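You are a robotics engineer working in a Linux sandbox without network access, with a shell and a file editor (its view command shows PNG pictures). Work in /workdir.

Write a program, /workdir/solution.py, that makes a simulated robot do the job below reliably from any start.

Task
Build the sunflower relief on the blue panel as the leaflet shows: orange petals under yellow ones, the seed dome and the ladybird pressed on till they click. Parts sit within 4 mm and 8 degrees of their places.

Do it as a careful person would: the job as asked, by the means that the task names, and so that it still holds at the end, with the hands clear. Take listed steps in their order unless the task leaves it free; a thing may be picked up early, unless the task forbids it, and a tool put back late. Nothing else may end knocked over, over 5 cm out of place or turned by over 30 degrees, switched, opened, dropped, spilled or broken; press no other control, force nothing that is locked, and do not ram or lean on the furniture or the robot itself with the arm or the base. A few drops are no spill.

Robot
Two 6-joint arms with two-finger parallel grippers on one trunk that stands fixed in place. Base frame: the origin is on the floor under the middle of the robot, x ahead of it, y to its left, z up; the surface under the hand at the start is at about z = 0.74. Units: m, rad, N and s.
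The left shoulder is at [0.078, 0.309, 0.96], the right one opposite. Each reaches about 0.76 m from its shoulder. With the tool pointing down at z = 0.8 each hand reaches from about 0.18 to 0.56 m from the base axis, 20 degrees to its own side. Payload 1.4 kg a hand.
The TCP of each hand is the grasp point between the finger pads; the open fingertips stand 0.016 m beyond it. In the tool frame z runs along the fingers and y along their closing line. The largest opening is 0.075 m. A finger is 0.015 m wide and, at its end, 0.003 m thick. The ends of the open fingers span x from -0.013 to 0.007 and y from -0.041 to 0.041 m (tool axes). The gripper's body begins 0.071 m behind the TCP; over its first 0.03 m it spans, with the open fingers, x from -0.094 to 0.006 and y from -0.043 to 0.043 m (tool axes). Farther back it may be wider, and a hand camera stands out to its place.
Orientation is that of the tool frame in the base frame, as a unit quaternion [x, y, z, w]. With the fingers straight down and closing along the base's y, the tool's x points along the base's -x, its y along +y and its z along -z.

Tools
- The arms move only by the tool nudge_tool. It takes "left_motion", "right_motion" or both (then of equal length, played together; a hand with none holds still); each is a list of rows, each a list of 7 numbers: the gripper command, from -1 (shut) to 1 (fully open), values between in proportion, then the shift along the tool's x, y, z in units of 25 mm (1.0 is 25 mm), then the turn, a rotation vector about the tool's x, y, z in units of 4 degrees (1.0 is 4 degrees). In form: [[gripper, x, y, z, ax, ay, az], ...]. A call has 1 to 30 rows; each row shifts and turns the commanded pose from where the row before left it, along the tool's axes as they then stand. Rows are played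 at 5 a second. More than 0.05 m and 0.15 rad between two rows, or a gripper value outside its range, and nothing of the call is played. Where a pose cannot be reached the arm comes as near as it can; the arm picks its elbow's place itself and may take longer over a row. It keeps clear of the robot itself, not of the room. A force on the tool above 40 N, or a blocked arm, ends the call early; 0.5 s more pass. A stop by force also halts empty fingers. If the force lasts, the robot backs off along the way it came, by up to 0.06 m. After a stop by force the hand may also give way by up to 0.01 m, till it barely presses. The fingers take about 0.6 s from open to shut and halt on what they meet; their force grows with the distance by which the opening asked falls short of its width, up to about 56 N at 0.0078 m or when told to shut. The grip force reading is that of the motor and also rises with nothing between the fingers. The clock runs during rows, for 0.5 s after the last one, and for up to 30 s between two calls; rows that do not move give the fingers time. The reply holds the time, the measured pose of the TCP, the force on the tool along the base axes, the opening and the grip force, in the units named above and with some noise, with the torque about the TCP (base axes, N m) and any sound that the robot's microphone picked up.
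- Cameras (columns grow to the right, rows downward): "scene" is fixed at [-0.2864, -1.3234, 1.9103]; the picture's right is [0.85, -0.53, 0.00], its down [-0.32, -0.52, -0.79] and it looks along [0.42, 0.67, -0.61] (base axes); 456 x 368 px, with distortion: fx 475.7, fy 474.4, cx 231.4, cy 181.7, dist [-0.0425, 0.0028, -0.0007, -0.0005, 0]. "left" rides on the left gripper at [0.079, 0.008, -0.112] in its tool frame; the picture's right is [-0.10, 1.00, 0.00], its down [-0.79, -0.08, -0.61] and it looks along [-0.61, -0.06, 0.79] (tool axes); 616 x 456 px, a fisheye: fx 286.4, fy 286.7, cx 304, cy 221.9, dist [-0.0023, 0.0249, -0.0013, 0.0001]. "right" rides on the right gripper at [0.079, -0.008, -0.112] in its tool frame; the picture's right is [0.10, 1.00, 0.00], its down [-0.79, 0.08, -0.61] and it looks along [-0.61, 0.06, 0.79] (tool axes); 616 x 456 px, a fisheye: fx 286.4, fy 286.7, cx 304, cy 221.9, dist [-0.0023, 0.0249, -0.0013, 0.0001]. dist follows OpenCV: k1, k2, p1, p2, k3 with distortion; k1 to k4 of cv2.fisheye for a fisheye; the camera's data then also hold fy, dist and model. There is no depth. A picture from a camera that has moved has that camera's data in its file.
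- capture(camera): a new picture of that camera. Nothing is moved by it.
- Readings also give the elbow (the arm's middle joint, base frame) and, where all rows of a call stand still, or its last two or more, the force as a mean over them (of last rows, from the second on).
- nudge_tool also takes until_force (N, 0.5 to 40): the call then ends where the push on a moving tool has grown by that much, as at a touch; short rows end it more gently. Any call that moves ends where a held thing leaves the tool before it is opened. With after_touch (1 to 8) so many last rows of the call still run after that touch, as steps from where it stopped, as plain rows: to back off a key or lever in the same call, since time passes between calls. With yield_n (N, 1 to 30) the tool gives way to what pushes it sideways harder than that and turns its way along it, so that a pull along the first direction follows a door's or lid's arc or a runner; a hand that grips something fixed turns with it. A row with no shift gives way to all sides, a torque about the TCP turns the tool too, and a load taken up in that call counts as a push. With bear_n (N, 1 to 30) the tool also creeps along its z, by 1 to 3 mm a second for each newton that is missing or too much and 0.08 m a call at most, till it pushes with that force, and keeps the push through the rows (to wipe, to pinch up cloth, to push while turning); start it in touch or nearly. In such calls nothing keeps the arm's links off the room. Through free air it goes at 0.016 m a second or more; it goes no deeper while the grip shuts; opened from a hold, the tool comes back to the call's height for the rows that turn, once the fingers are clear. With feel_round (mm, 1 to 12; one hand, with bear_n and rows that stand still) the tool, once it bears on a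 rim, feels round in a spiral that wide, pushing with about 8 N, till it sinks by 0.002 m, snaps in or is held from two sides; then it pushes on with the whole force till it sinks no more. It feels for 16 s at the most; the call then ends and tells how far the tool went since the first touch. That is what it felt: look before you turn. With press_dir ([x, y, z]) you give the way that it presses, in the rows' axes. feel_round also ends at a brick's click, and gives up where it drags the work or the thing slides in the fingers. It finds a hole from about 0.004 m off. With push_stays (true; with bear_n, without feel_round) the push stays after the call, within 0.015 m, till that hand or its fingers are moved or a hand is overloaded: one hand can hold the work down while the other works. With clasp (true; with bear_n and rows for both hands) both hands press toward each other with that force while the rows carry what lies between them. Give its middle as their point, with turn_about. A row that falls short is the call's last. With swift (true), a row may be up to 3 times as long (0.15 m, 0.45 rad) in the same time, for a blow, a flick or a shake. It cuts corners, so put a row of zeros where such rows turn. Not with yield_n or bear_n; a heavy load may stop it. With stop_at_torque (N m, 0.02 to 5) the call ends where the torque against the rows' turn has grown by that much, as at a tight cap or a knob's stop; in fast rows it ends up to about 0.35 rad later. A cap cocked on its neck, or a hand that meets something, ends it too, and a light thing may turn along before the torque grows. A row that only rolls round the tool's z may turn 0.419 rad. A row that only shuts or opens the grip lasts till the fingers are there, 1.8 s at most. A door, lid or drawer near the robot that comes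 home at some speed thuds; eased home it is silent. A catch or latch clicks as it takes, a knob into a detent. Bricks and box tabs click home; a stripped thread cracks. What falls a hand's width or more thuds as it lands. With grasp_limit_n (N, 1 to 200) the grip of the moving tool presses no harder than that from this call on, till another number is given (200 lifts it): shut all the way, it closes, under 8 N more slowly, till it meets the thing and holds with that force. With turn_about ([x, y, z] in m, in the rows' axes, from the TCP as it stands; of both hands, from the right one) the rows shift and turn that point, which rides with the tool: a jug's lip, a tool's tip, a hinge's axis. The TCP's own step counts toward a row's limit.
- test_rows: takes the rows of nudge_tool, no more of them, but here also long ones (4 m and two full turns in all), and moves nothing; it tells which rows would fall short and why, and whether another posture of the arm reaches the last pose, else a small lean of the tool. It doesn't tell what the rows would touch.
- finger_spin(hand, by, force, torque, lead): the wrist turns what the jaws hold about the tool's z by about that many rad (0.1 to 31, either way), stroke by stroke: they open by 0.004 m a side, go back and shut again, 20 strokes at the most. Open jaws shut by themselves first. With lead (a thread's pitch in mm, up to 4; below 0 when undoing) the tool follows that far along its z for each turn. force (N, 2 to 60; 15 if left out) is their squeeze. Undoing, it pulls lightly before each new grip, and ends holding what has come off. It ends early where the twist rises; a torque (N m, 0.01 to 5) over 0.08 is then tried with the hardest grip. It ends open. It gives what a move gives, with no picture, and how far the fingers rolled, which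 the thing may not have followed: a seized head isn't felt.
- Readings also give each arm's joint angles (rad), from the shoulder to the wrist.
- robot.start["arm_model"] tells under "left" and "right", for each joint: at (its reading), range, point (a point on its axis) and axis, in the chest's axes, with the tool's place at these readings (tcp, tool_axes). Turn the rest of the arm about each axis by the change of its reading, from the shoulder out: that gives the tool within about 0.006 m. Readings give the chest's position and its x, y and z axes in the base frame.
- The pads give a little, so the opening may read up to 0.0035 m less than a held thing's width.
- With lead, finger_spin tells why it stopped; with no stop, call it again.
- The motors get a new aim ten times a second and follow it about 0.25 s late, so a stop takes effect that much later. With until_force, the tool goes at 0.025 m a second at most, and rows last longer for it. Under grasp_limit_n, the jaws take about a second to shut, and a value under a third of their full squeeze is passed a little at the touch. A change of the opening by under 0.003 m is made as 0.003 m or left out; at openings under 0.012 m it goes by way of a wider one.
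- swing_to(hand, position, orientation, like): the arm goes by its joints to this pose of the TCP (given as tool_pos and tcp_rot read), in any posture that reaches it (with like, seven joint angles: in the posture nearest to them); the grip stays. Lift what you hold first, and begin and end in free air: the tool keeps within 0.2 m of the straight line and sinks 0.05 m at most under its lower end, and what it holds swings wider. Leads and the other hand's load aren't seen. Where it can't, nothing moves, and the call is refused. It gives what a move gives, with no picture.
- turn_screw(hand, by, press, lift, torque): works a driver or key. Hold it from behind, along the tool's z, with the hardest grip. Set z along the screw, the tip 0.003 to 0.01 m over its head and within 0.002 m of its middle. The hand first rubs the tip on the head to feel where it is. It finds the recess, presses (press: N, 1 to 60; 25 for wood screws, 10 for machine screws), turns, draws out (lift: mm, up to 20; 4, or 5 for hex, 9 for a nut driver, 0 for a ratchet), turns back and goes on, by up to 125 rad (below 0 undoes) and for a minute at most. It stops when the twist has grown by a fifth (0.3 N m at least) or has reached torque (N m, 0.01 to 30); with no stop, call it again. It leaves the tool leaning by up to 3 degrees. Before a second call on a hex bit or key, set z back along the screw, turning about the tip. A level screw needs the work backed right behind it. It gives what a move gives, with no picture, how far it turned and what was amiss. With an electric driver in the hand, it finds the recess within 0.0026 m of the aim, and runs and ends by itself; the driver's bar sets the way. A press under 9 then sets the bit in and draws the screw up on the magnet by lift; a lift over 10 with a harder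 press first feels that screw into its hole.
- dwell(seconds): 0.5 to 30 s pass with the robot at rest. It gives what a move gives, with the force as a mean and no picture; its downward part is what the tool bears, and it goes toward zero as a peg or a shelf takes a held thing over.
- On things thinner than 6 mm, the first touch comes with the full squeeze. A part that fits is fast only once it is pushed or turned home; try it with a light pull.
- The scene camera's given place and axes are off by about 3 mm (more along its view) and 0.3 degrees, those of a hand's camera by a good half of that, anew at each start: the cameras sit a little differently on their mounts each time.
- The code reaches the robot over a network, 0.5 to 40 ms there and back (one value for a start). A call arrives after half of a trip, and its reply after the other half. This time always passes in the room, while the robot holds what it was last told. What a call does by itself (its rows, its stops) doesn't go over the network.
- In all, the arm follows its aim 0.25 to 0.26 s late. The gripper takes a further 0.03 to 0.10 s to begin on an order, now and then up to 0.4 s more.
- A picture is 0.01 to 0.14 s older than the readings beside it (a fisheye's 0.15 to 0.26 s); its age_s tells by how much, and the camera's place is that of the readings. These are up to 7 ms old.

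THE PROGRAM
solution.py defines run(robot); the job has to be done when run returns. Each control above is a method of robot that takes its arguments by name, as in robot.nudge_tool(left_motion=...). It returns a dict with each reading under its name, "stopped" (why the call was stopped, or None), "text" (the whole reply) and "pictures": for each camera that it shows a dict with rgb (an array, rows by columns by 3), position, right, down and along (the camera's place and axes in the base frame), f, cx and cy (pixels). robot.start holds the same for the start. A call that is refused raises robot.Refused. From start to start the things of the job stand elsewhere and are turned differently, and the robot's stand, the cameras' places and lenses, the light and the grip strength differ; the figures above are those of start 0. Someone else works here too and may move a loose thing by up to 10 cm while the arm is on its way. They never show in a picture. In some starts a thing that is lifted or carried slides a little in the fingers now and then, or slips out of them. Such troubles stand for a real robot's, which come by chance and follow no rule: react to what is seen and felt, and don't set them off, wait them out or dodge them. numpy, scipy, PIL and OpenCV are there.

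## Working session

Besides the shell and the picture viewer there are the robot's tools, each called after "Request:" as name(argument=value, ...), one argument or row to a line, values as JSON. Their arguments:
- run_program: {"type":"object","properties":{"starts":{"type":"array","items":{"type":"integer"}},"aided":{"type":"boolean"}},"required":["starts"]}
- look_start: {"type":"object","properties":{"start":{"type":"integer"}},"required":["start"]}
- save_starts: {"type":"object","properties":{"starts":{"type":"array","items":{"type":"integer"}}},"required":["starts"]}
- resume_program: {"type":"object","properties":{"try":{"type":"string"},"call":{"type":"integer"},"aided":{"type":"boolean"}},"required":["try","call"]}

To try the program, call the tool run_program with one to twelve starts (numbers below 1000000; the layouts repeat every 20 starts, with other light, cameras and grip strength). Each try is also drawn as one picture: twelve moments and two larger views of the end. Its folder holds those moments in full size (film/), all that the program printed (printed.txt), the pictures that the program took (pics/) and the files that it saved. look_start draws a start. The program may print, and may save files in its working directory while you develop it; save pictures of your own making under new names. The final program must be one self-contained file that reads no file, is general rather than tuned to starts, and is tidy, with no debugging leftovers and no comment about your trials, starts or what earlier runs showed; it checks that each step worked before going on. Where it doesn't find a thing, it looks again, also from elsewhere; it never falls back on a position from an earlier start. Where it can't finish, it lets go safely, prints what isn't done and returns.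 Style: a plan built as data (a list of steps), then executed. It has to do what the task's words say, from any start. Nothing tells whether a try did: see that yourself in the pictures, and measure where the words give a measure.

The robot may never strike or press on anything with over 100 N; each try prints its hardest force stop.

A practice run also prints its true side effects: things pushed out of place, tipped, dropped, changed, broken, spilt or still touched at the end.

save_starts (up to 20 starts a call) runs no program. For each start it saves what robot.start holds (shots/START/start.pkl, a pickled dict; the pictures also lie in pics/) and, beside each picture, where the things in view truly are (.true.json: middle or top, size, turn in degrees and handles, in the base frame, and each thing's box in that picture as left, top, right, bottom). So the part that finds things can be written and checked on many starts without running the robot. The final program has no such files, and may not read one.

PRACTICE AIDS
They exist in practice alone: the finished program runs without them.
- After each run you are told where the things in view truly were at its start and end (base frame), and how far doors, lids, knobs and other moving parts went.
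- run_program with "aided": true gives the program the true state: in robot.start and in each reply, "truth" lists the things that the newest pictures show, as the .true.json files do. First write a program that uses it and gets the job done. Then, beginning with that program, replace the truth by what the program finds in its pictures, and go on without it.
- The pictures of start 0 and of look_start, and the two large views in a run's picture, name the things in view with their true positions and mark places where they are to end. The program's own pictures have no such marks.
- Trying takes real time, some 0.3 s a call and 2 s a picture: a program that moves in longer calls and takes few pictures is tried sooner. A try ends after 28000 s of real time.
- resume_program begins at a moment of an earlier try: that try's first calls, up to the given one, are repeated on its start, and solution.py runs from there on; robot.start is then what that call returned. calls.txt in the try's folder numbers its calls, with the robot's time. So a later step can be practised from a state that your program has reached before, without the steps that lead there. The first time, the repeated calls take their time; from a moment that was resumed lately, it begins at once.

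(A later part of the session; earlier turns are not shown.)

```bash
cd /workdir && ls && wc -l src/* && cat build.py && cat src/e_world.py
```

```text
build.py
dev
exp
kin.py
mont.py
pics
runs
shots
solution.py
src
src_old
start0
tab.py
up.py
v
   87 src/a_geom.py
  269 src/b_models.py
  293 src/c_vision.py
  178 src/d_arm.py
  333 src/e_world.py
  227 src/f_plan.py
  428 src/g_build.py
 1815 total
import sys,glob
# build.py [experiment file]: src/*.py joined -> dev/lib.py ; with a tail -> solution.py
lib=''.join(open(f).read() for f in sorted(glob.glob('/workdir/src/[a-y]_*.py')))
open('/workdir/dev/lib.py','w').write(lib+'\ndef log(*a): pass\n')
if len(sys.argv)>1: open('/workdir/solution.py','w').write(lib+''.join(open(f).read() for f in sys.argv[1:]))

# ---------------------------------------------------------------- what lies where

class Thing:
    """A thing at one place.

    evidence: the outline points seen of it there. tries: the moves begun on it. astray: it lies on top of other things.
    """

    def __init__(self, kind, pose, astray=False):
        self.kind, self.pose, self.astray, self.evidence, self.tries = kind, pose, astray, 0, Counter()

    def reluctance(self, way):
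        """The cost of trying this thing again, most of all in the same way."""
        return self.tries[way] + 0.3 * sum(self.tries.values())

    def matches(self, kind, pose, gate):
        turned = abs(yaw_of(inv(self.pose) @ kind.like(pose, self.pose)))
        return kind is self.kind and apart(pose, self.pose) < gate and turned < (3 if kind is PANEL else 20)

    def clashes(self, other):
        """Whether the two take up the same room."""
        if apart(self.pose, other.pose) > self.kind.radius + other.kind.radius:
            return False
        points = apply(inv(other.pose) @ self.pose, self.kind.points * [0.8, 0.6, 0] + [0, 0, self.kind.height / 2])
        return any(((points @ solid.planes[:, :3].T + solid.planes[:, 3]).max(1) < -1).any()
                   for solid in other.kind.model.solids)


# A thing as one picture had it: the arm and its reading, the thing's pose from the camera and how sure that is.
Sighting = namedtuple('Sighting', 'arm read thing seen info')


def check_part(view, kind, guess, others, sigma=spread(6, 6, 3, 0.7, 0.7, 15), support=0.65):
    """The fit of such a part near the guess, the right way round, if the picture bears it out."""
    yaws = range(0, 360, 45) if kind is LADYBIRD else range(0, kind.symmetry or 1, 180)
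    fits = [view.fit(kind.model, guess @ flat(yaw=yaw), others, sigma, (7, 4, 2, 2)) for yaw in yaws]
    if kind is LADYBIRD:
        fits = [by_pattern(view, fit, others) for fit in fits if fit.count]

    def merit(fit):
        if kind is LADYBIRD:
            return fit.support + view.ladybird_likeness(fit.pose, others)
        return fit.support + (view.slot_depth(kind, fit.pose, others) if kind.slot else 0)

    return max((fit for fit in fits if fit.support > support and fit.count > 12), key=merit, default=None)


def by_pattern(view, fit, others):
    """A fit of the ladybird, with its turn taken from its markings."""
    for yaws in (range(-24, 25, 6), range(-6, 7)):
        way = max((fit.pose @ flat(yaw=yaw) for yaw in yaws), key=lambda way: view.ladybird_likeness(way, others))
        fit = view.fit(LADYBIRD.model, way, others, spread(3, 3, 2, 0.7, 0.7, 0.3), (4, 2, 2))
    return fit


class Bench:
    """The panel and the parts as last seen, and the calibration of the arms that comes from seeing them."""

    def __init__(self, arms):
        self.arms, self.panel, self.relief = arms, None, PANEL.model
        self.loose, self.gone, self.sightings, self.survey = [], [], [], []
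        self.accounted = []  # the things that the survey's pictures are known to show
        self.clutter = self.kit_area = None

    def scene(self, view, panel=None):
        return [view.hand, (self.relief, self.panel.pose if panel is None else panel)]

    def add_to_relief(self, kind, pose):
        solids = [Solid(apply(pose, solid.points), solid.colour) for solid in kind.model.solids]
        self.relief = Model(self.relief.solids + solids, self.relief.lines)

    def track_panel(self, view, guess, others=(), reaches=(12, 7, 4, 2, 2)):
        fit = view.fit(self.relief, guess, [view.hand, *others], spread(5, 5, 4, 1, 1, 1), reaches)
        log('panel', round(fit.support, 2), fit.count)
        return fit if fit.support > 0.58 and fit.count > 100 else None

    def follow_panel(self, view, guess, others=()):
        """The panel's fit at the guess, else round about it, for the play in the wrist shifts the picture."""
        around = (flat(x, y) @ guess for x, y in ((0, 0), (10, 0), (-10, 0), (0, 10), (0, -10)))
        fits = (self.track_panel(view, start, others, (20, 12, 7, 4, 2, 2)) for start in around)
        return self.track_panel(view, guess, others) or next(filter(None, fits), None)

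    def search_panel(self, view, others=()):
        """Looks for the panel anywhere in the view."""
        fits, scene = [], [view.hand, *others]
        for guess in PlanView(view, scene, PANEL_Z, 4.0).guesses(PANEL, gaps=11):
            rough = view.fit(SLAB, raised(guess, PANEL_Z), scene, spread(30, 30, 20, 5, 5, 8), (30, 20, 12, 7, 4)).pose
            fits += [self.track_panel(view, way, others) for way in (rough, rough @ flat(yaw=180))]
        return max(filter(None, fits), key=lambda fit: fit.count, default=None)

    def find_panel(self, view, others=(), gate=10):
        """The panel's pose in this view, or None. Its place is entered anew if it has been moved."""
        fit = (self.panel and self.follow_panel(view, self.panel.pose, others)) or self.search_panel(view, others)
        if fit is None:
            return None
        if not self.panel or (gate and not self.panel.matches(PANEL, fit.pose, gate)):
            self.enter_panel(fit.pose)
        self.note(view, self.panel, fit)
        return fit.pose

    def enter_panel(self, pose):
        self.panel, before = Thing(PANEL, levelled(pose, PANEL_Z)), self.panel
        self.panel.tries = before.tries if before else self.panel.tries

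    def search_parts(self, view, plan, others):
        """Every part that the view shows clearly on the table."""
        fits = [(kind, check_part(view, kind, raised(guess, TABLE_Z), others))
                for kind in PARTS for guess in plan.guesses(kind)]
        return [(kind, fit) for kind, fit in fits if fit]

    def note(self, view, thing, fit):
        pose = thing.kind.like(fit.pose, thing.pose)
        turned = adjoint(inv(fit.pose) @ pose)
        self.sightings.append(Sighting(view.arm, view.read, thing, inv(view.cam) @ pose, turned.T @ fit.info @ turned))
        thing.evidence += fit.count

    def enter(self, view, kind, fit, gate=12):
        """Notes a part that was seen, as a known one if one lay there."""
        thing = next((thing for thing in self.loose if thing.matches(kind, fit.pose, gate) and not thing.astray), None)
        if thing is None:
            thing = Thing(kind, levelled(fit.pose, TABLE_Z))
            thing.tries = next((old.tries for old in self.gone if old.matches(kind, fit.pose, 25)), thing.tries)
            self.loose.append(thing)
        self.note(view, thing, fit)
        return thing

    def strike_off(self, thing):
        """Takes a part for gone from its place; should it turn up there again, what was tried on it still counts."""
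        self.loose = [other for other in self.loose if other is not thing]
        self.gone.insert(0, thing)

    def weed(self, first=None):
        """Of parts that take up the same room, keeps the one that was seen best."""
        kept = []
        for thing in sorted(self.loose, key=lambda thing: (thing is not first, -thing.evidence)):
            if not any(thing.clashes(other) or other.clashes(thing) for other in kept):
                kept.append(thing)
        self.loose = kept

    def observe(self, view, panel):
        """Brings the loose parts up to date with a view, and gives the fits of those that it shows."""
        others = self.scene(view, panel)
        plan = PlanView(view, others, TABLE_Z + 5, 2.0)
        seen = {self.enter(view, kind, fit): fit for kind, fit in self.search_parts(view, plan, others)}
        self.loose = [thing for thing in self.loose if thing in seen or not plan.lacks(thing.kind, thing.pose)]
        return seen

    def find_stray(self, view, panel, kind):
        """The fit of a part that has come to lie on the panel or on other parts, if the view shows one. Enters it."""
        as_seen = np.eye(4) if panel is None else panel @ inv(self.panel.pose)
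        known = [thing for thing in self.loose if thing.astray and thing.kind is kind]
        self.loose = [thing for thing in self.loose if thing not in known]
        scene = self.scene(view, panel) + [(thing.kind.model, as_seen @ thing.pose) for thing in self.loose]
        plan, terrain, fits = PlanView(view, [view.hand], PANEL_Z + 12, 2.0), Terrain(self), []
        plan.set_against(scene, kind.model.solids[0].colour)
        eye = view.cam[:3, 3]
        for guess, height in product(plan.guesses(kind, gaps=5), TABLE_Z + np.arange(6, 40, 8)):
            share = (eye[2] - height - 0.6 * kind.height) / (eye[2] - PANEL_Z - 12)
            place = flat(*(eye + share * (guess[:3, 3] - eye))[:2], height, yaw_of(guess))
            rest = as_seen @ terrain.settle(kind, inv(as_seen) @ place)
            if abs(rest[2, 3] - height) < 7 and (inv(as_seen) @ rest)[2, 3] > TABLE_Z + 2 and tilt_of(rest) < 40:
                for start in (rest, levelled(rest, height)):
                    fits.append(check_part(view, kind, start, scene, spread(5, 5, 3, 5, 5, 12)))
        fit = max(filter(None, fits), key=lambda fit: fit.support ** 2 * fit.count, default=None)
        if fit:
            stray = known[0] if known else Thing(kind, None, astray=True)
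            stray.pose, stray.evidence, known = inv(as_seen) @ fit.pose, stray.evidence + fit.count, [stray]
            log('stray', stray.pose[:3, 3], round(yaw_of(stray.pose)), round(tilt_of(stray.pose)), round(fit.support, 2), fit.count)
        self.loose += known
        return fit

    def likeliest(self, kind):
        return sorted((thing for thing in self.loose if thing.kind is kind), key=lambda thing: (not thing.astray, -thing.evidence))

    def beyond_kit(self, pose):
        """How far the pose is outside the area over which the kit is laid out."""
        return -cv2.pointPolygonTest(cv2.convexHull(self.kit_area[:, :2].astype(np.float32)), pose[:2, 3].tolist(), True)

    def at_hand(self, kind):
        """The parts of this kind, likeliest first, without look-alikes that are part of the clutter."""
        things = [thing for thing in self.likeliest(kind) if Terrain.read(self.clutter, thing.pose[:3, 3]) < TABLE_Z + 20]
        return sorted(things, key=lambda thing: not thing.astray and self.beyond_kit(thing.pose) > 40)

    def calibrate(self, rounds=3):
        """Solves for the arms' errors and the things' places so that all sightings agree."""
        things = {thing: 14 + 3 * i for i, thing in enumerate(dict.fromkeys(seen.thing for seen in self.sightings))}
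        prior = np.r_[np.tile([0.015] * 3 + [0.04] * 3 + [3.0], 2), np.tile([1e3, 1e3, 0.2], len(things))] ** -2.0
        for _ in range(rounds):
            normal, stances = np.diag(prior), {}
            pull = -prior * np.r_[self.arms[0].errors, self.arms[1].errors, np.zeros(3 * len(things))]
            for arm, read, thing, seen, info in self.sightings:
                if id(read) not in stances:
                    tool = arm.truly(read)
                    stances[id(read)] = tool, np.stack([untwist(inv(tool) @ arm.truly(read, nudge)) / 1e-4
                                                        for nudge in np.eye(7) * 1e-4], 1)
                tool, motions = stances[id(read)]
                lever = adjoint(inv(thing.pose) @ tool)
                slope = np.c_[-lever @ motions, np.eye(6)[:, [0, 1, 5]]]
                play = lever * spread(0.8, 0.8, 0.8, 0.2, 0.2, 0.2)
                weight = np.linalg.inv(np.linalg.inv(info + 1e-3 * np.eye(6)) + play @ play.T)
                miss = untwist(inv(thing.pose) @ tool @ arm.lens @ seen)
                weight /= 1 + miss @ weight @ miss / 20
                at = np.r_[7 * self.arms.index(arm) + np.arange(7), things[thing] + np.arange(3)]
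                normal[np.ix_(at, at)] += slope.T @ weight @ slope
                pull[at] += slope.T @ weight @ miss
            step = np.linalg.solve(normal, pull)
            for arm, change in zip(self.arms, step[:14].reshape(2, 7)):
                arm.errors = arm.errors + change
            for thing, (x, y, yaw) in zip(things, step[14:].reshape(-1, 3)):
                thing.pose = thing.pose @ flat(x, y, 0, yaw / DEG)

    def calibrate_lens(self, arm):
        """Finds the camera's place on the hand from the fingers' outlines."""
        for reaches in ((12, 8, 5, 3), (3, 2)):
            info, pull = np.eye(3) / 25, np.zeros(3)
            for view in (arm.register(view) for view in self.survey if view.arm is arm):
                others = self.scene(view)[1:] if self.panel else []
                fit = view.fit(*view.hand, others, spread(4, 4, 4, 0.05, 0.05, 0.05), reaches)
                if fit.support > 0.5:
                    info += fit.info[:3, :3]
                    pull += fit.info[:3, :3] @ (inv(view.tool) @ fit.pose)[:3, 3]
            arm.lens = frame(pos=-np.linalg.solve(info, pull)) @ arm.lens

    def balance(self, arm):
        """Evens out the brightness and the colour cast of this arm's pictures, by the table's grey."""
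        views = [view for view in self.survey if view.arm is arm]
        gain = (COLOURS[GREY] / np.median([view.table_colour() for view in views], 0)).astype(np.float32)
        arm.gain = arm.gain * gain
        for view in views:
            view.rgb *= gain

    def study(self, views):
        """Finds the panel and the parts in the views of a survey and calibrates the arms on them."""
        self.survey += views
        for arm in self.arms:
            self.balance(arm)
            self.calibrate_lens(arm)
        waiting = list(self.survey)
        for view in self.survey * 2:
            if view in waiting and self.find_panel(view.arm.register(view), gate=None) is not None:
                waiting.remove(view)
                self.calibrate()
        if not self.panel:
            return
        for arm in self.arms:
            self.calibrate_lens(arm)
        self.calibrate()
        found, of_panel = [], self.sightings
        for view in self.survey:
            others = self.scene(view.arm.register(view))
            found += [(view, kind, fit._replace(pose=inv(view.cam) @ fit.pose))
                      for kind, fit in self.search_parts(view, PlanView(view, others, TABLE_Z + 5, 2.0), others)]
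        for gate in (25, 18):
            self.loose, self.sightings = [], list(of_panel)
            for view, kind, fit in sorted(found, key=lambda entry: -entry[2].count):
                self.enter(view, kind, fit._replace(pose=view.arm.register(view).cam @ fit.pose), gate)
            self.calibrate()
        self.weed()
        seen = Counter(sighting.thing for sighting in self.sightings)
        self.accounted = [self.panel, *(thing for kind in PARTS for thing in self.likeliest(kind)[:kind.count] if seen[thing] > 1)]
        self.kit_area = np.vstack([apply(self.panel.pose, PANEL.points), *(thing.pose[:3, 3] for thing in self.accounted)])

    def known(self):
        """The models and poses of the kit's things as the survey found them, made up with the likeliest others."""
        things = list(self.accounted)
        for kind in PARTS:
            lacking = kind.count - sum(thing.kind is kind for thing in things)
            things += [thing for thing in self.likeliest(kind) if thing not in things][:lacking]
        return [(thing.kind.model, thing.pose) for thing in things]

    def map_clutter(self):
        """Heights of all else on the bench: what the survey's pictures can't show to be empty."""
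        votes = [view.arm.register(view).clutter_votes(self.known()) for view in self.survey]
        x, y = np.meshgrid(*(start + MAP_GRID * np.arange(1.5, cells, 4) for start, cells in zip(MAP_CORNER, MAP_CELLS)))
        heights, solid = np.full(x.shape, TABLE_Z, np.float32), np.ones(x.shape, bool)
        for z in TABLE_Z + np.arange(6, 300, 12):
            if solid.any():
                points = level(np.c_[x[solid], y[solid]], z)[None]
                solid[solid] = sum(sample(vote, view.project(points), cv2.INTER_NEAREST)[0]
                                   for view, vote in zip(self.survey, votes)) > 0
                heights[solid] = z + 6
        self.clutter = cv2.resize(heights, MAP_CELLS, interpolation=cv2.INTER_NEAREST)


MAP_CORNER, MAP_GRID, MAP_CELLS = np.array([0, -800]), 2.0, (500, 760)


class Terrain:
    """The heights of everything on the bench, with one thing left out if wanted."""

    def __init__(self, bench, but=None):
        bodies = [] if but is bench.panel else [(bench.relief, bench.panel.pose)]
        bodies += [(thing.kind.model, thing.pose) for thing in bench.loose if thing is not but]
        solids = [apply(pose, solid.points) for model, pose in bodies for solid in model.solids]
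        heights = np.zeros_like(bench.clutter)
        for points in sorted(solids, key=lambda points: points[:, 2].max()):
            paint(heights, self.cells(points), points[:, 2].max())
        self.heights = np.maximum(heights, bench.clutter)
        self.wary = np.maximum(heights, TABLE_Z + 1.25 * (bench.clutter - TABLE_Z))  # thin tops escape the pictures

    @staticmethod
    def cells(points):
        return (points[..., :2] - MAP_CORNER) / MAP_GRID

    @staticmethod
    def read(image, points):
        cells = Terrain.cells(points).round().astype(int).clip(0, np.array(MAP_CELLS) - 1)
        return image[cells[..., 1], cells[..., 0]]

    def overlap(self, points):
        """How far the lowest of the points is under the surface; negative if all are clear."""
        return float((self.read(self.heights, points) - points[..., 2]).max())

    def settle(self, kind, pose):
        """The pose in which a part at this place and turn comes to rest on what lies under it."""
        pose, base = levelled(pose, 0), kind.underside * 0.85
        under = self.read(self.heights, apply(pose, base))
        along, across, height = linprog([0, 0, 1], -base - [0, 0, 1], -under, bounds=(None, None)).x
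        return raised(pose, height) @ frame(turn(np.arctan([across, -along, 0])))

    def free_spots(self, kind, area, margin):
        """Poses within the area at which such a part and the fingers beside it have a margin all round."""
        inside = np.zeros(self.heights.shape, np.uint8)
        paint(inside, self.cells(area), 1)
        room = MAP_GRID * cv2.distanceTransform((self.heights <= TABLE_Z).astype(np.uint8), cv2.DIST_L2, 3)
        places = MAP_CORNER + MAP_GRID * 8 * np.argwhere(inside[::8, ::8])[:, ::-1]
        grip, width = kind.grips[0]
        outline = np.vstack([kind.points[kind.points[:, 2] < 1.5], apply(grip, np.outer([1, -1], [0, width / 2 + 6, 0]))])
        for yaw in range(0, kind.symmetry or 1, 20):
            clear = self.read(room, places[:, None] + apply(flat(yaw=yaw), outline)[:, :2]).min(1) >= margin
            yield from (flat(x, y, TABLE_Z, yaw) for x, y in places[clear])
```

```bash
cd /workdir && cat src/g_build.py
```

```text
# ---------------------------------------------------------------- the job

# seats: the parts' poses in the panel's frame. peg: how far what they go on stands above the seat.
Step = namedtuple('Step', 'kind seats peg clicks')
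PLAN = [
    Step(STEM, [flat(-83.08, 0)], 7.2, False),
    Step(LEAF, [at @ flat(-LEAF.slot) for at in LEAF_TABS], 8, False),
    Step(ORANGE_PETAL, [FLOWER @ flat(yaw=yaw) @ flat(53) for yaw in range(30, 360, 60)], 8, False),
    Step(YELLOW_PETAL, [FLOWER @ flat(yaw=yaw) @ flat(53, 0, 9.1) for yaw in range(0, 360, 60)], 8, False),
    Step(RING, [FLOWER @ flat(z=17.2)], 17.3, False),
    Step(DOME, [FLOWER @ flat(z=25.4)], 9, True),
    Step(LADYBIRD, [LADYBIRD_PIN], 6.85, True),
]

# Postures as Arm.posture takes them.
SURVEY = {
    'right': ((-55, 260, 890, 0, 8, -10), (-25, 300, 890, 0, -8, 10), (-25, 440, 890, 15, -8, -25), (5, 430, 900, 15, 0, 30),
              (5, 290, 860, -5, -8, -10), (35, 340, 890, 5, 8, 40), (35, 460, 900, 20, 8, 30), (-5, 380, 910, 8, 0, -15)),
    'left': ((-10, 480, 980, 22, 0, -10), (-30, 500, 970, 22, -8, -10), (-50, 450, 940, 12, 8, -40), (-45, 330, 940, 0, -8, -30),
             (-40, 240, 960, -10, 0, 0), (-25, 380, 960, 8, 8, 20), (-5, 290, 980, 5, 0, 10), (10, 240, 980, -10, 0, 0)),
}
PARKED = {'right': (-35, 270, 900), 'left': (40, 270, 980)}


class Builder:
    def __init__(self, robot):
        self.arms = [Arm(robot, side) for side in SURVEY]
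        self.bench = Bench(self.arms)
        self.arm = None  # the one that is at work
        self.held = None  # its hold, while it has a part
        self.anchor = None  # the grip as it was taken or was last seen to have slid to
        self.panel = None  # the panel's pose as its last picture had it

    # -------- getting about

    def survey(self):
        """Looks over the bench with both hands, and once more from higher up if need be; tells whether it found the panel."""
        for rise in (0, 30):
            views = []
            for arm in self.arms:
                for posture in (*SURVEY[arm.side], PARKED[arm.side]):
                    try:
                        arm.move(raised(arm.posture(*posture), rise))
                    except Trouble as trouble:
                        print(trouble)
                        arm.restate_aim()
                    views += [arm.look()] if posture in SURVEY[arm.side] else []
            self.bench.study(views)
            if self.bench.panel:
                return True
        print('The panel is not to be seen.')
        return False

    def travel(self, arm, goal, kind=None):
        """Takes the arm to the goal, with a part of this kind in its hold, once the other arm is out of the way."""
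        if arm is not self.arm:
            self.park()
        self.arm, load = arm, apply(inv(self.held.grip), kind.points) if kind else np.empty((0, 3))
        if arm.width > arm.opening + 3 and not kind:
            arm.set_opening(arm.opening)
        arm.move(*route(arm, Terrain(self.bench), goal, load))
        if np.linalg.norm(arm.aim[:3, 3] - arm.read[:3, 3]) > 25:
            raise Trouble(f'the {arm.side} arm fell short')

    def park(self):
        if self.arm:
            self.travel(self.arm, self.arm.posture(*PARKED[self.arm.side]))
            self.arm = None

    def look_round(self):
        """One picture, with which the panel and the loose parts are brought up to date."""
        view = self.arm.look()
        self.panel = self.bench.find_panel(view)
        seen = self.bench.observe(view, self.panel)
        return view, seen

    def search(self, kind, near):
        """Looks for such a part from one more place over the kit each time that it is asked, beginning near this pose."""
        places = [(arm, arm.posture(heading, radius, 880, pitch, 0, 25 * (-1) ** i))
                  for arm in self.arms for i, heading in enumerate(range(-75, 76, 25))
                  for radius, pitch in ((240, -10), (330, 0), (430, 10), (520, 25))]
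        for arm, pose in sorted(places, key=lambda place: apart(place[1], near) + 150 * (place[0] is not self.arm)):
            inside = self.bench.beyond_kit(pose) < 50
            if inside and hold(arm, np.eye(4), FULL_OPENING, raised(pose, -50), Terrain(self.bench), SNUG).cost < 3:
                arm.opening = FULL_OPENING
                self.travel(arm, pose)
                view, _ = self.look_round()
                self.bench.find_stray(view, self.panel, kind)
                yield True

    # -------- taking and leaving parts

    def approach(self, thing, take, height):
        """Hovers over a part till a picture has it where it is expected; gives it as now entered, and the tool's pose at it."""
        arm, kind, pose = take.arm, thing.kind, take.pose
        for _ in range(3):
            self.travel(arm, over(arm, pose @ take.grip, (pose @ take.grip)[2, 3] + height))
            view, seen = self.look_round()
            if thing.astray:
                fit = self.bench.find_stray(view, self.panel, kind)
            else:
                fit = next((fit for other, fit in seen.items() if other.matches(kind, pose, 25)), None)
                fit = fit or check_part(view, kind, pose, self.bench.scene(view, self.panel), support=0.55)
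            found = fit and (thing if thing.astray else self.bench.enter(view, kind, fit))
            if found is not thing:
                self.bench.strike_off(thing)
            if not found:
                raise Trouble(f'the {kind.name} is not where it was seen')
            self.bench.weed(first=found)
            found.tries = thing.tries
            thing, expected, pose = found, pose, kind.like(fit.pose, pose)
            pose = pose if thing.astray else levelled(pose, pose[2, 3])
            if apart(pose, expected) < 6 and abs(yaw_of(inv(expected) @ pose)) < 10:
                return thing, pose @ take.grip
            if strain(arm, pose @ take.grip) == np.inf:
                break
        raise Trouble(f'the {kind.name} is hard to get at')

    def pick(self, thing, take):
        arm, kind = take.arm, thing.kind
        arm.opening, self.arms[0].clicked, self.arms[1].clicked = take.opening, False, False
        thing, tool = self.approach(thing, take, 25)
        lag = 0.7 * arm.lag
        arm.move(raised(tool, 11), raised(tool, -4), stride=8, lag=lag, rest=3)
        log('down', six(inv(tool @ inv(take.grip)) @ arm.pose @ inv(take.grip)), arm.force)
        if arm.pose[2, 3] > tool[2, 3] + 5:
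            raise Trouble(f'the fingers met something beside the {kind.name}')
        arm.set_opening(0)
        if abs(arm.width + 1 - take.width) > 3:
            raise Trouble(f'the fingers hold {arm.width:.0f} mm, which is no {kind.name}')
        self.held, self.anchor = take, take.grip
        self.bench.strike_off(thing)
        arm.move(raised(tool, 15), stride=10, lag=lag, rest=0)
        arm.move(over(arm, tool, 825), lag=lag)
        view = arm.look()
        self.check_hold(view, kind, self.bench.scene(view))

    def check_hold(self, view, kind, others):
        """Measures how the part lies in the fingers."""
        if abs(self.arm.width + 1 - self.held.width) > 6:
            raise Trouble(f'the {kind.name} has slipped from the fingers')
        expected = view.tool @ inv(self.anchor)
        fit = view.fit(kind.model, expected, others, spread(1.5, 0.5, 1, 1, 2, 2), (7, 4, 2, 2))
        log('hand', six(inv(expected) @ fit.pose), round(fit.support, 2), fit.count, round(self.arm.width, 1))
        if fit.support < 0.75:
            slides = [twist([x, 0, z, 0, pitch * DEG, 0]) for x, z, pitch in product((-6, 0, 6), (-3, 0), (-12, 0, 12))]
            fits = [view.fit(kind.model, expected @ slide, others, spread(4, 1, 3, 1, 8, 4), (7, 4, 2, 2)) for slide in slides]
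            slid = max(fits, key=lambda fit: fit.support * fit.count)
            log('slid?', six(inv(expected) @ slid.pose), round(slid.support, 2), slid.count)
            if slid.support > max(0.7, fit.support + 0.15) and slid.count > max(20, 1.2 * fit.count):
                fit, self.anchor = slid, inv(kind.like(slid.pose, expected)) @ view.tool
        if fit.support > 0.5:
            self.held = self.held._replace(grip=inv(kind.like(fit.pose, expected)) @ view.tool)

    def let_go(self, opening):
        """Eases off, opens the fingers and rises clear."""
        arm, tool = self.arm, self.arm.pose
        arm.move(tool)
        arm.set_opening(opening)
        self.held = None
        arm.move(raised(tool, 20), stride=10, rest=0)
        arm.move(over(arm, tool, tool[2, 3] + 45), stride=15, rest=0)
        arm.set_opening(FULL_OPENING)

    def lay_down(self, kind, leave):
        arm, tool = self.arm, leave.pose @ self.held.grip
        self.travel(arm, raised(tool, 25), kind)
        view = arm.look()
        self.check_hold(view, kind, self.bench.scene(view))
        tool = leave.pose @ self.held.grip
        arm.move(raised(tool, 8), raised(tool, -5), stride=6, lag=0.7 * arm.lag, rest=3)
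        self.let_go(leave.opening)
        self.bench.loose.append(Thing(kind, leave.pose))
        self.look_round()

    # -------- seating parts

    def sight(self, kind, goal):
        """One picture of the panel and the held part; gives how far the part's sockets are off their goal."""
        view = self.arm.look()
        part = [(kind.model, view.tool @ inv(self.held.grip))]
        fit = self.bench.follow_panel(view, self.panel, part) or self.bench.search_panel(view, part)
        if fit is None:
            raise Trouble('the panel is not seen')
        self.panel = fit.pose
        self.check_hold(view, kind, self.bench.scene(view, self.panel))
        miss = apply(inv(self.panel @ goal) @ view.tool @ inv(self.held.grip), kind.sockets) - kind.sockets
        log('miss', miss.ravel(), round(fit.support, 2), fit.count, self.arm.force)
        if abs(miss[:, :2]).max() > 15:
            raise Trouble('the panel has moved')
        return miss

    def hover(self, step, goal):
        """Carries the part to above its goal, wherever the panel proves to be."""
        arm, kind, height = self.arm, step.kind, max(step.peg + 20, 44 - goal[2, 3])
        self.panel = self.bench.panel.pose
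        for _ in range(4):
            if hold(arm, self.held.grip, self.held.width, self.panel @ goal, Terrain(self.bench), SNUG).cost == np.inf:
                break
            self.travel(arm, raised(self.panel @ goal @ self.held.grip, height), kind)
            view = arm.look()
            expected, self.panel = self.panel, self.bench.find_panel(view, [(kind.model, view.tool @ inv(self.held.grip))])
            if self.panel is None:
                raise Trouble('the panel is not seen')
            self.check_hold(view, kind, self.bench.scene(view, self.panel))
            if apart(expected @ goal, self.panel @ goal) < 10:
                return
        raise Trouble(f'the {kind.name} can not be seated in this hold')

    def thread(self, step, goal):
        """Lines the part up over its peg and lowers it; tells whether it went on."""
        arm, kind, peg = self.arm, step.kind, step.peg
        tool = lambda height: raised(self.panel @ goal @ self.held.grip, height)
        lag = 0.7 * arm.lag
        for _ in range(3):
            arm.move(tool(peg + 19), tool(peg + 13), stride=6, lag=lag)
            lag = arm.lag
            if abs(self.sight(kind, goal)[:, :2]).max() < 3.5:
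                break
        for _ in range(4):
            arm.move(tool(peg + 9), tool(peg + 3), stride=5, lag=lag)
            if abs(self.sight(kind, goal)[:, :2]).max() < 0.7:
                break
            lag = (lag + arm.lag) / 2
        lag = arm.lag
        arm.move(tool(peg - 5), stride=2.5, lag=lag, rest=1)
        arm.move(tool(peg - 5), stride=2.5, lag=lag, force=(0, 0, -4), rest=3)
        if self.is_on(step, goal):
            arm.move(tool(0), stride=3, lag=lag, force=(0, 0, -3), rest=3)
            return True
        arm.feel_round()
        return self.is_on(step, goal)

    def is_on(self, step, goal):
        miss = self.sight(step.kind, goal)
        return miss[:, 2].max() < step.peg - 3.2 and abs(miss[:, :2]).max() < 4

    def inspect(self, kind, goal):
        """The pose in the panel's frame of a part that has been left on its peg."""
        view = self.arm.look()
        self.panel = self.bench.find_panel(view, [(kind.model, self.panel @ goal)])
        if self.panel is None:
            raise Trouble('the panel is not seen')
        others = self.bench.scene(view, self.panel)
        fit = view.fit(kind.model, self.panel @ goal, others, spread(2, 2, 3, 3, 3, 4), (7, 4, 2, 2))
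        fit = by_pattern(view, fit, others) if kind is LADYBIRD else fit
        off = inv(self.panel @ goal) @ kind.like(fit.pose, self.panel @ goal)
        log('left', six(off), round(fit.support, 2), fit.count)
        if fit.support < 0.45 or np.hypot(*off[:2, 3]) > 3.5 or abs(yaw_of(off)) > 5.5:
            raise Trouble(f'the {kind.name} is not on its peg')
        return goal @ off

    def press(self, step, goal, seat):
        """Presses on top of the part with the fingertips: lightly, or till it clicks."""
        kind, terrain = step.kind, Terrain(self.bench)
        top = apply(goal, [kind.slot / 2, 0, kind.height])
        options = [hold(self.arm, flat(*top, yaw) @ tilted, 4, self.panel, terrain, SHUT)
                   for yaw in range(0, 360, 30) for tilted in TILTED]
        way = min(range(len(options)), key=lambda i: options[i].cost + seat.tries[-1 - i])
        seat.tries[-1 - way] += 1
        arm, grip = self.arm, options[way].grip
        self.travel(arm, raised(self.panel @ grip, 30))
        self.inspect(kind, goal)
        if apart(arm.pose, self.panel @ grip) > 15:
            return
        arm.opening, tool, lag = 4, self.panel @ grip, 0.7 * arm.lag
        arm.move(raised(tool, 12), raised(tool, 5), stride=5, lag=lag, rest=3)
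        lag = arm.lag
        arm.move(raised(tool, -2), stride=3, lag=lag, rest=0)
        for force in (4, 10, 16, 22, 28, 34) if step.clicks else (4, 8):
            arm.move(tool, stride=4, lag=lag, force=(0, 0, -force), rest=3)
            log('press', force, arm.pose[:3, 3] - tool[:3, 3], arm.force, arm.clicked)
            if arm.clicked or apart(arm.pose, tool) > 6:
                break
        arm.move(tool, raised(tool, 20), stride=10, rest=0)
        arm.move(over(arm, tool, tool[2, 3] + 35), stride=15, rest=0)
        arm.set_opening(FULL_OPENING)

    def secure(self, step, goal, seat):
        """Sees to it that a part on its peg is home; gives its pose in the panel's frame."""
        for presses in range(4):
            if step.clicks and any(arm.clicked for arm in self.arms):
                return goal
            pose = self.inspect(step.kind, goal)
            proud = apply(inv(goal) @ pose, step.kind.sockets)[:, 2].max() > 2.5 or tilt_of(pose) > 4
            if not step.clicks and (presses > 1 or not proud):
                return pose
            self.press(step, goal, seat)
        raise Trouble(f'the {step.kind.name} did not click')

    # -------- the moves

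    def seat(self, step, move):
        kind, seat = step.kind, move.leave.seat
        goal = inv(self.bench.panel.pose) @ move.leave.pose
        self.pick(move.thing, move.take)
        seat.tries[move.way] += 1
        self.hover(step, goal)
        if not any(self.thread(step, goal) for _ in range(3)):
            raise Trouble(f'the {kind.name} does not go on')
        self.let_go(move.leave.opening)
        self.bench.add_to_relief(kind, levelled(self.secure(step, goal, seat), goal[2, 3]))
        return seat

    def confirm(self, step, move):
        """Deals with a part that proves to be on its seat already."""
        leave, goal = move.leave, inv(self.bench.panel.pose) @ move.leave.pose
        leave.seat.tries['confirm'] += 1
        leave.arm.opening, self.panel = FULL_OPENING, self.bench.panel.pose
        self.travel(leave.arm, over(leave.arm, leave.pose @ leave.grip, goal[2, 3] + PANEL_Z + 60))
        self.bench.strike_off(move.thing)
        self.bench.add_to_relief(step.kind, levelled(self.secure(step, goal, leave.seat), goal[2, 3]))
        return leave.seat

    def shift(self, step, move):
        arm, take, panel = move.take.arm, move.take, move.thing
        arm.opening = take.opening
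        self.travel(arm, raised(take.pose @ take.grip, 28))
        self.look_round()
        if self.panel is None or self.bench.panel is not panel:
            raise Trouble('the panel is not where it was seen')
        tool, shift, lag = self.panel @ take.grip, move.leave.pose[:3, 3] - take.pose[:3, 3], 0.7 * arm.lag
        arm.move(raised(tool, 14), tool, stride=7, lag=lag, rest=3)
        arm.set_opening(take.width - 5)
        if abs(arm.width + 1 - take.width) > 3:
            raise Trouble("the fingers missed the panel's pin")
        arm.move(frame(pos=shift) @ tool, stride=4, lag=arm.lag, force=3 * unit(shift), rest=3)
        log('shifted', shift, arm.pose[:3, 3] - tool[:3, 3], arm.force)
        self.bench.enter_panel(arm.pose @ inv(take.grip))
        self.let_go(take.opening)
        self.look_round()

    def relay(self, step, move):
        self.pick(move.thing, move.take)
        self.lay_down(step.kind, move.leave)

    def drag(self, step, move):
        arm, take = move.take.arm, move.take
        arm.opening = 50
        thing, tool = self.approach(move.thing, take, 65)
        shift = move.leave.pose[:3, 3] - take.pose[:3, 3]
        way = [frame(pos=share * shift) @ tool for share in np.linspace(0, 1, 5)]
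        arm.opening = 0
        arm.move(over(arm, tool, tool[2, 3] + 30), raised(tool, 12), stride=8, rest=3)
        lag = 0.7 * arm.lag
        arm.move(raised(tool, -2), stride=5, lag=lag)
        self.bench.strike_off(thing)
        arm.move(tool, stride=5, lag=lag, force=(0, 0, -4))
        log('touch', arm.pose[:3, 3] - tool[:3, 3], arm.force)
        arm.move(*way, stride=8, force=2 * unit(shift) - [0, 0, 4.3], rest=3)
        log('pulled', shift, arm.pose[:3, 3] - way[-1][:3, 3], arm.force)
        end = arm.pose
        arm.move(end, raised(end, 25), over(arm, end, end[2, 3] + 65), stride=15, rest=0)
        arm.set_opening(50)
        self.look_round()

    def recover(self, kind):
        """After trouble: lifts the hand clear, lays down what it still holds, and looks."""
        arm = self.arm
        if self.held and arm.width < self.held.width - 8:
            self.held = None
        if not self.held and arm.opening < arm.width:
            arm.set_opening(arm.width + 5)
        arm.move(raised(arm.pose, 20), over(arm, arm.pose, 825), stride=15)
        arm.restate_aim()
        if self.held:
            self.lay_down(kind, Planner(self.bench, kind, []).set_down(self.held))
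        else:
            arm.set_opening(FULL_OPENING)
            self.look_round()

    def do(self, step, seats):
        """Fills the step's seats, striking each one off the list."""
        kind, bench = step.kind, self.bench
        looks, troubled = self.search(kind, bench.panel.pose), False
        for _ in range(50 + 10 * len(seats)):
            try:
                if troubled:
                    self.recover(kind)
                    looks, troubled = self.search(kind, self.arm.pose), False
                    if self.panel is None:
                        next(self.search(kind, bench.panel.pose), False)
                bench.calibrate(1)
                bench.weed()
                bench.map_clutter()
                if len(bench.at_hand(kind)) < len(seats) and next(looks, False):
                    log('search', kind.name)
                    continue
                move = Planner(bench, kind, seats).next_move()
                if move is None and next(looks, False):
                    continue
                if move is None:
                    return
                log('==', kind.name, move.action, move.take.arm.side, move.way, round(move.take.cost, 2), round(move.leave.cost, 2), move.take.pose[:2, 3], move.leave.pose[:2, 3])
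                move.thing.tries[move.way] += 1
                filled = getattr(self, move.action)(step, move)
                seats[:] = [seat for seat in seats if seat is not filled]
                if not seats:
                    return
                looks = self.search(kind, move.leave.pose) if move.action != 'seat' else looks
            except Trouble as trouble:
                print(f'{trouble}; looking again')
                troubled = True

    def withdraw(self, kind):
        """Lays down what is still held and takes the hands clear."""
        for attempt in range(3):
            try:
                if self.arm and (attempt or self.held):
                    self.recover(kind)
                return self.park()
            except Trouble as trouble:
                print(trouble)


def run(robot):
    builder = Builder(robot)
    left = [(step, [Thing(step.kind, pose) for pose in step.seats]) for step in PLAN]
    if builder.survey():
        for step, seats in left:
            builder.do(step, seats)
            if seats:
                break
        builder.withdraw(step.kind)
    missing = [f'{len(seats)} x {step.kind.name}' for step, seats in left if seats]
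    print('Not done: ' + ', '.join(missing) if missing else 'The sunflower is built.')
```

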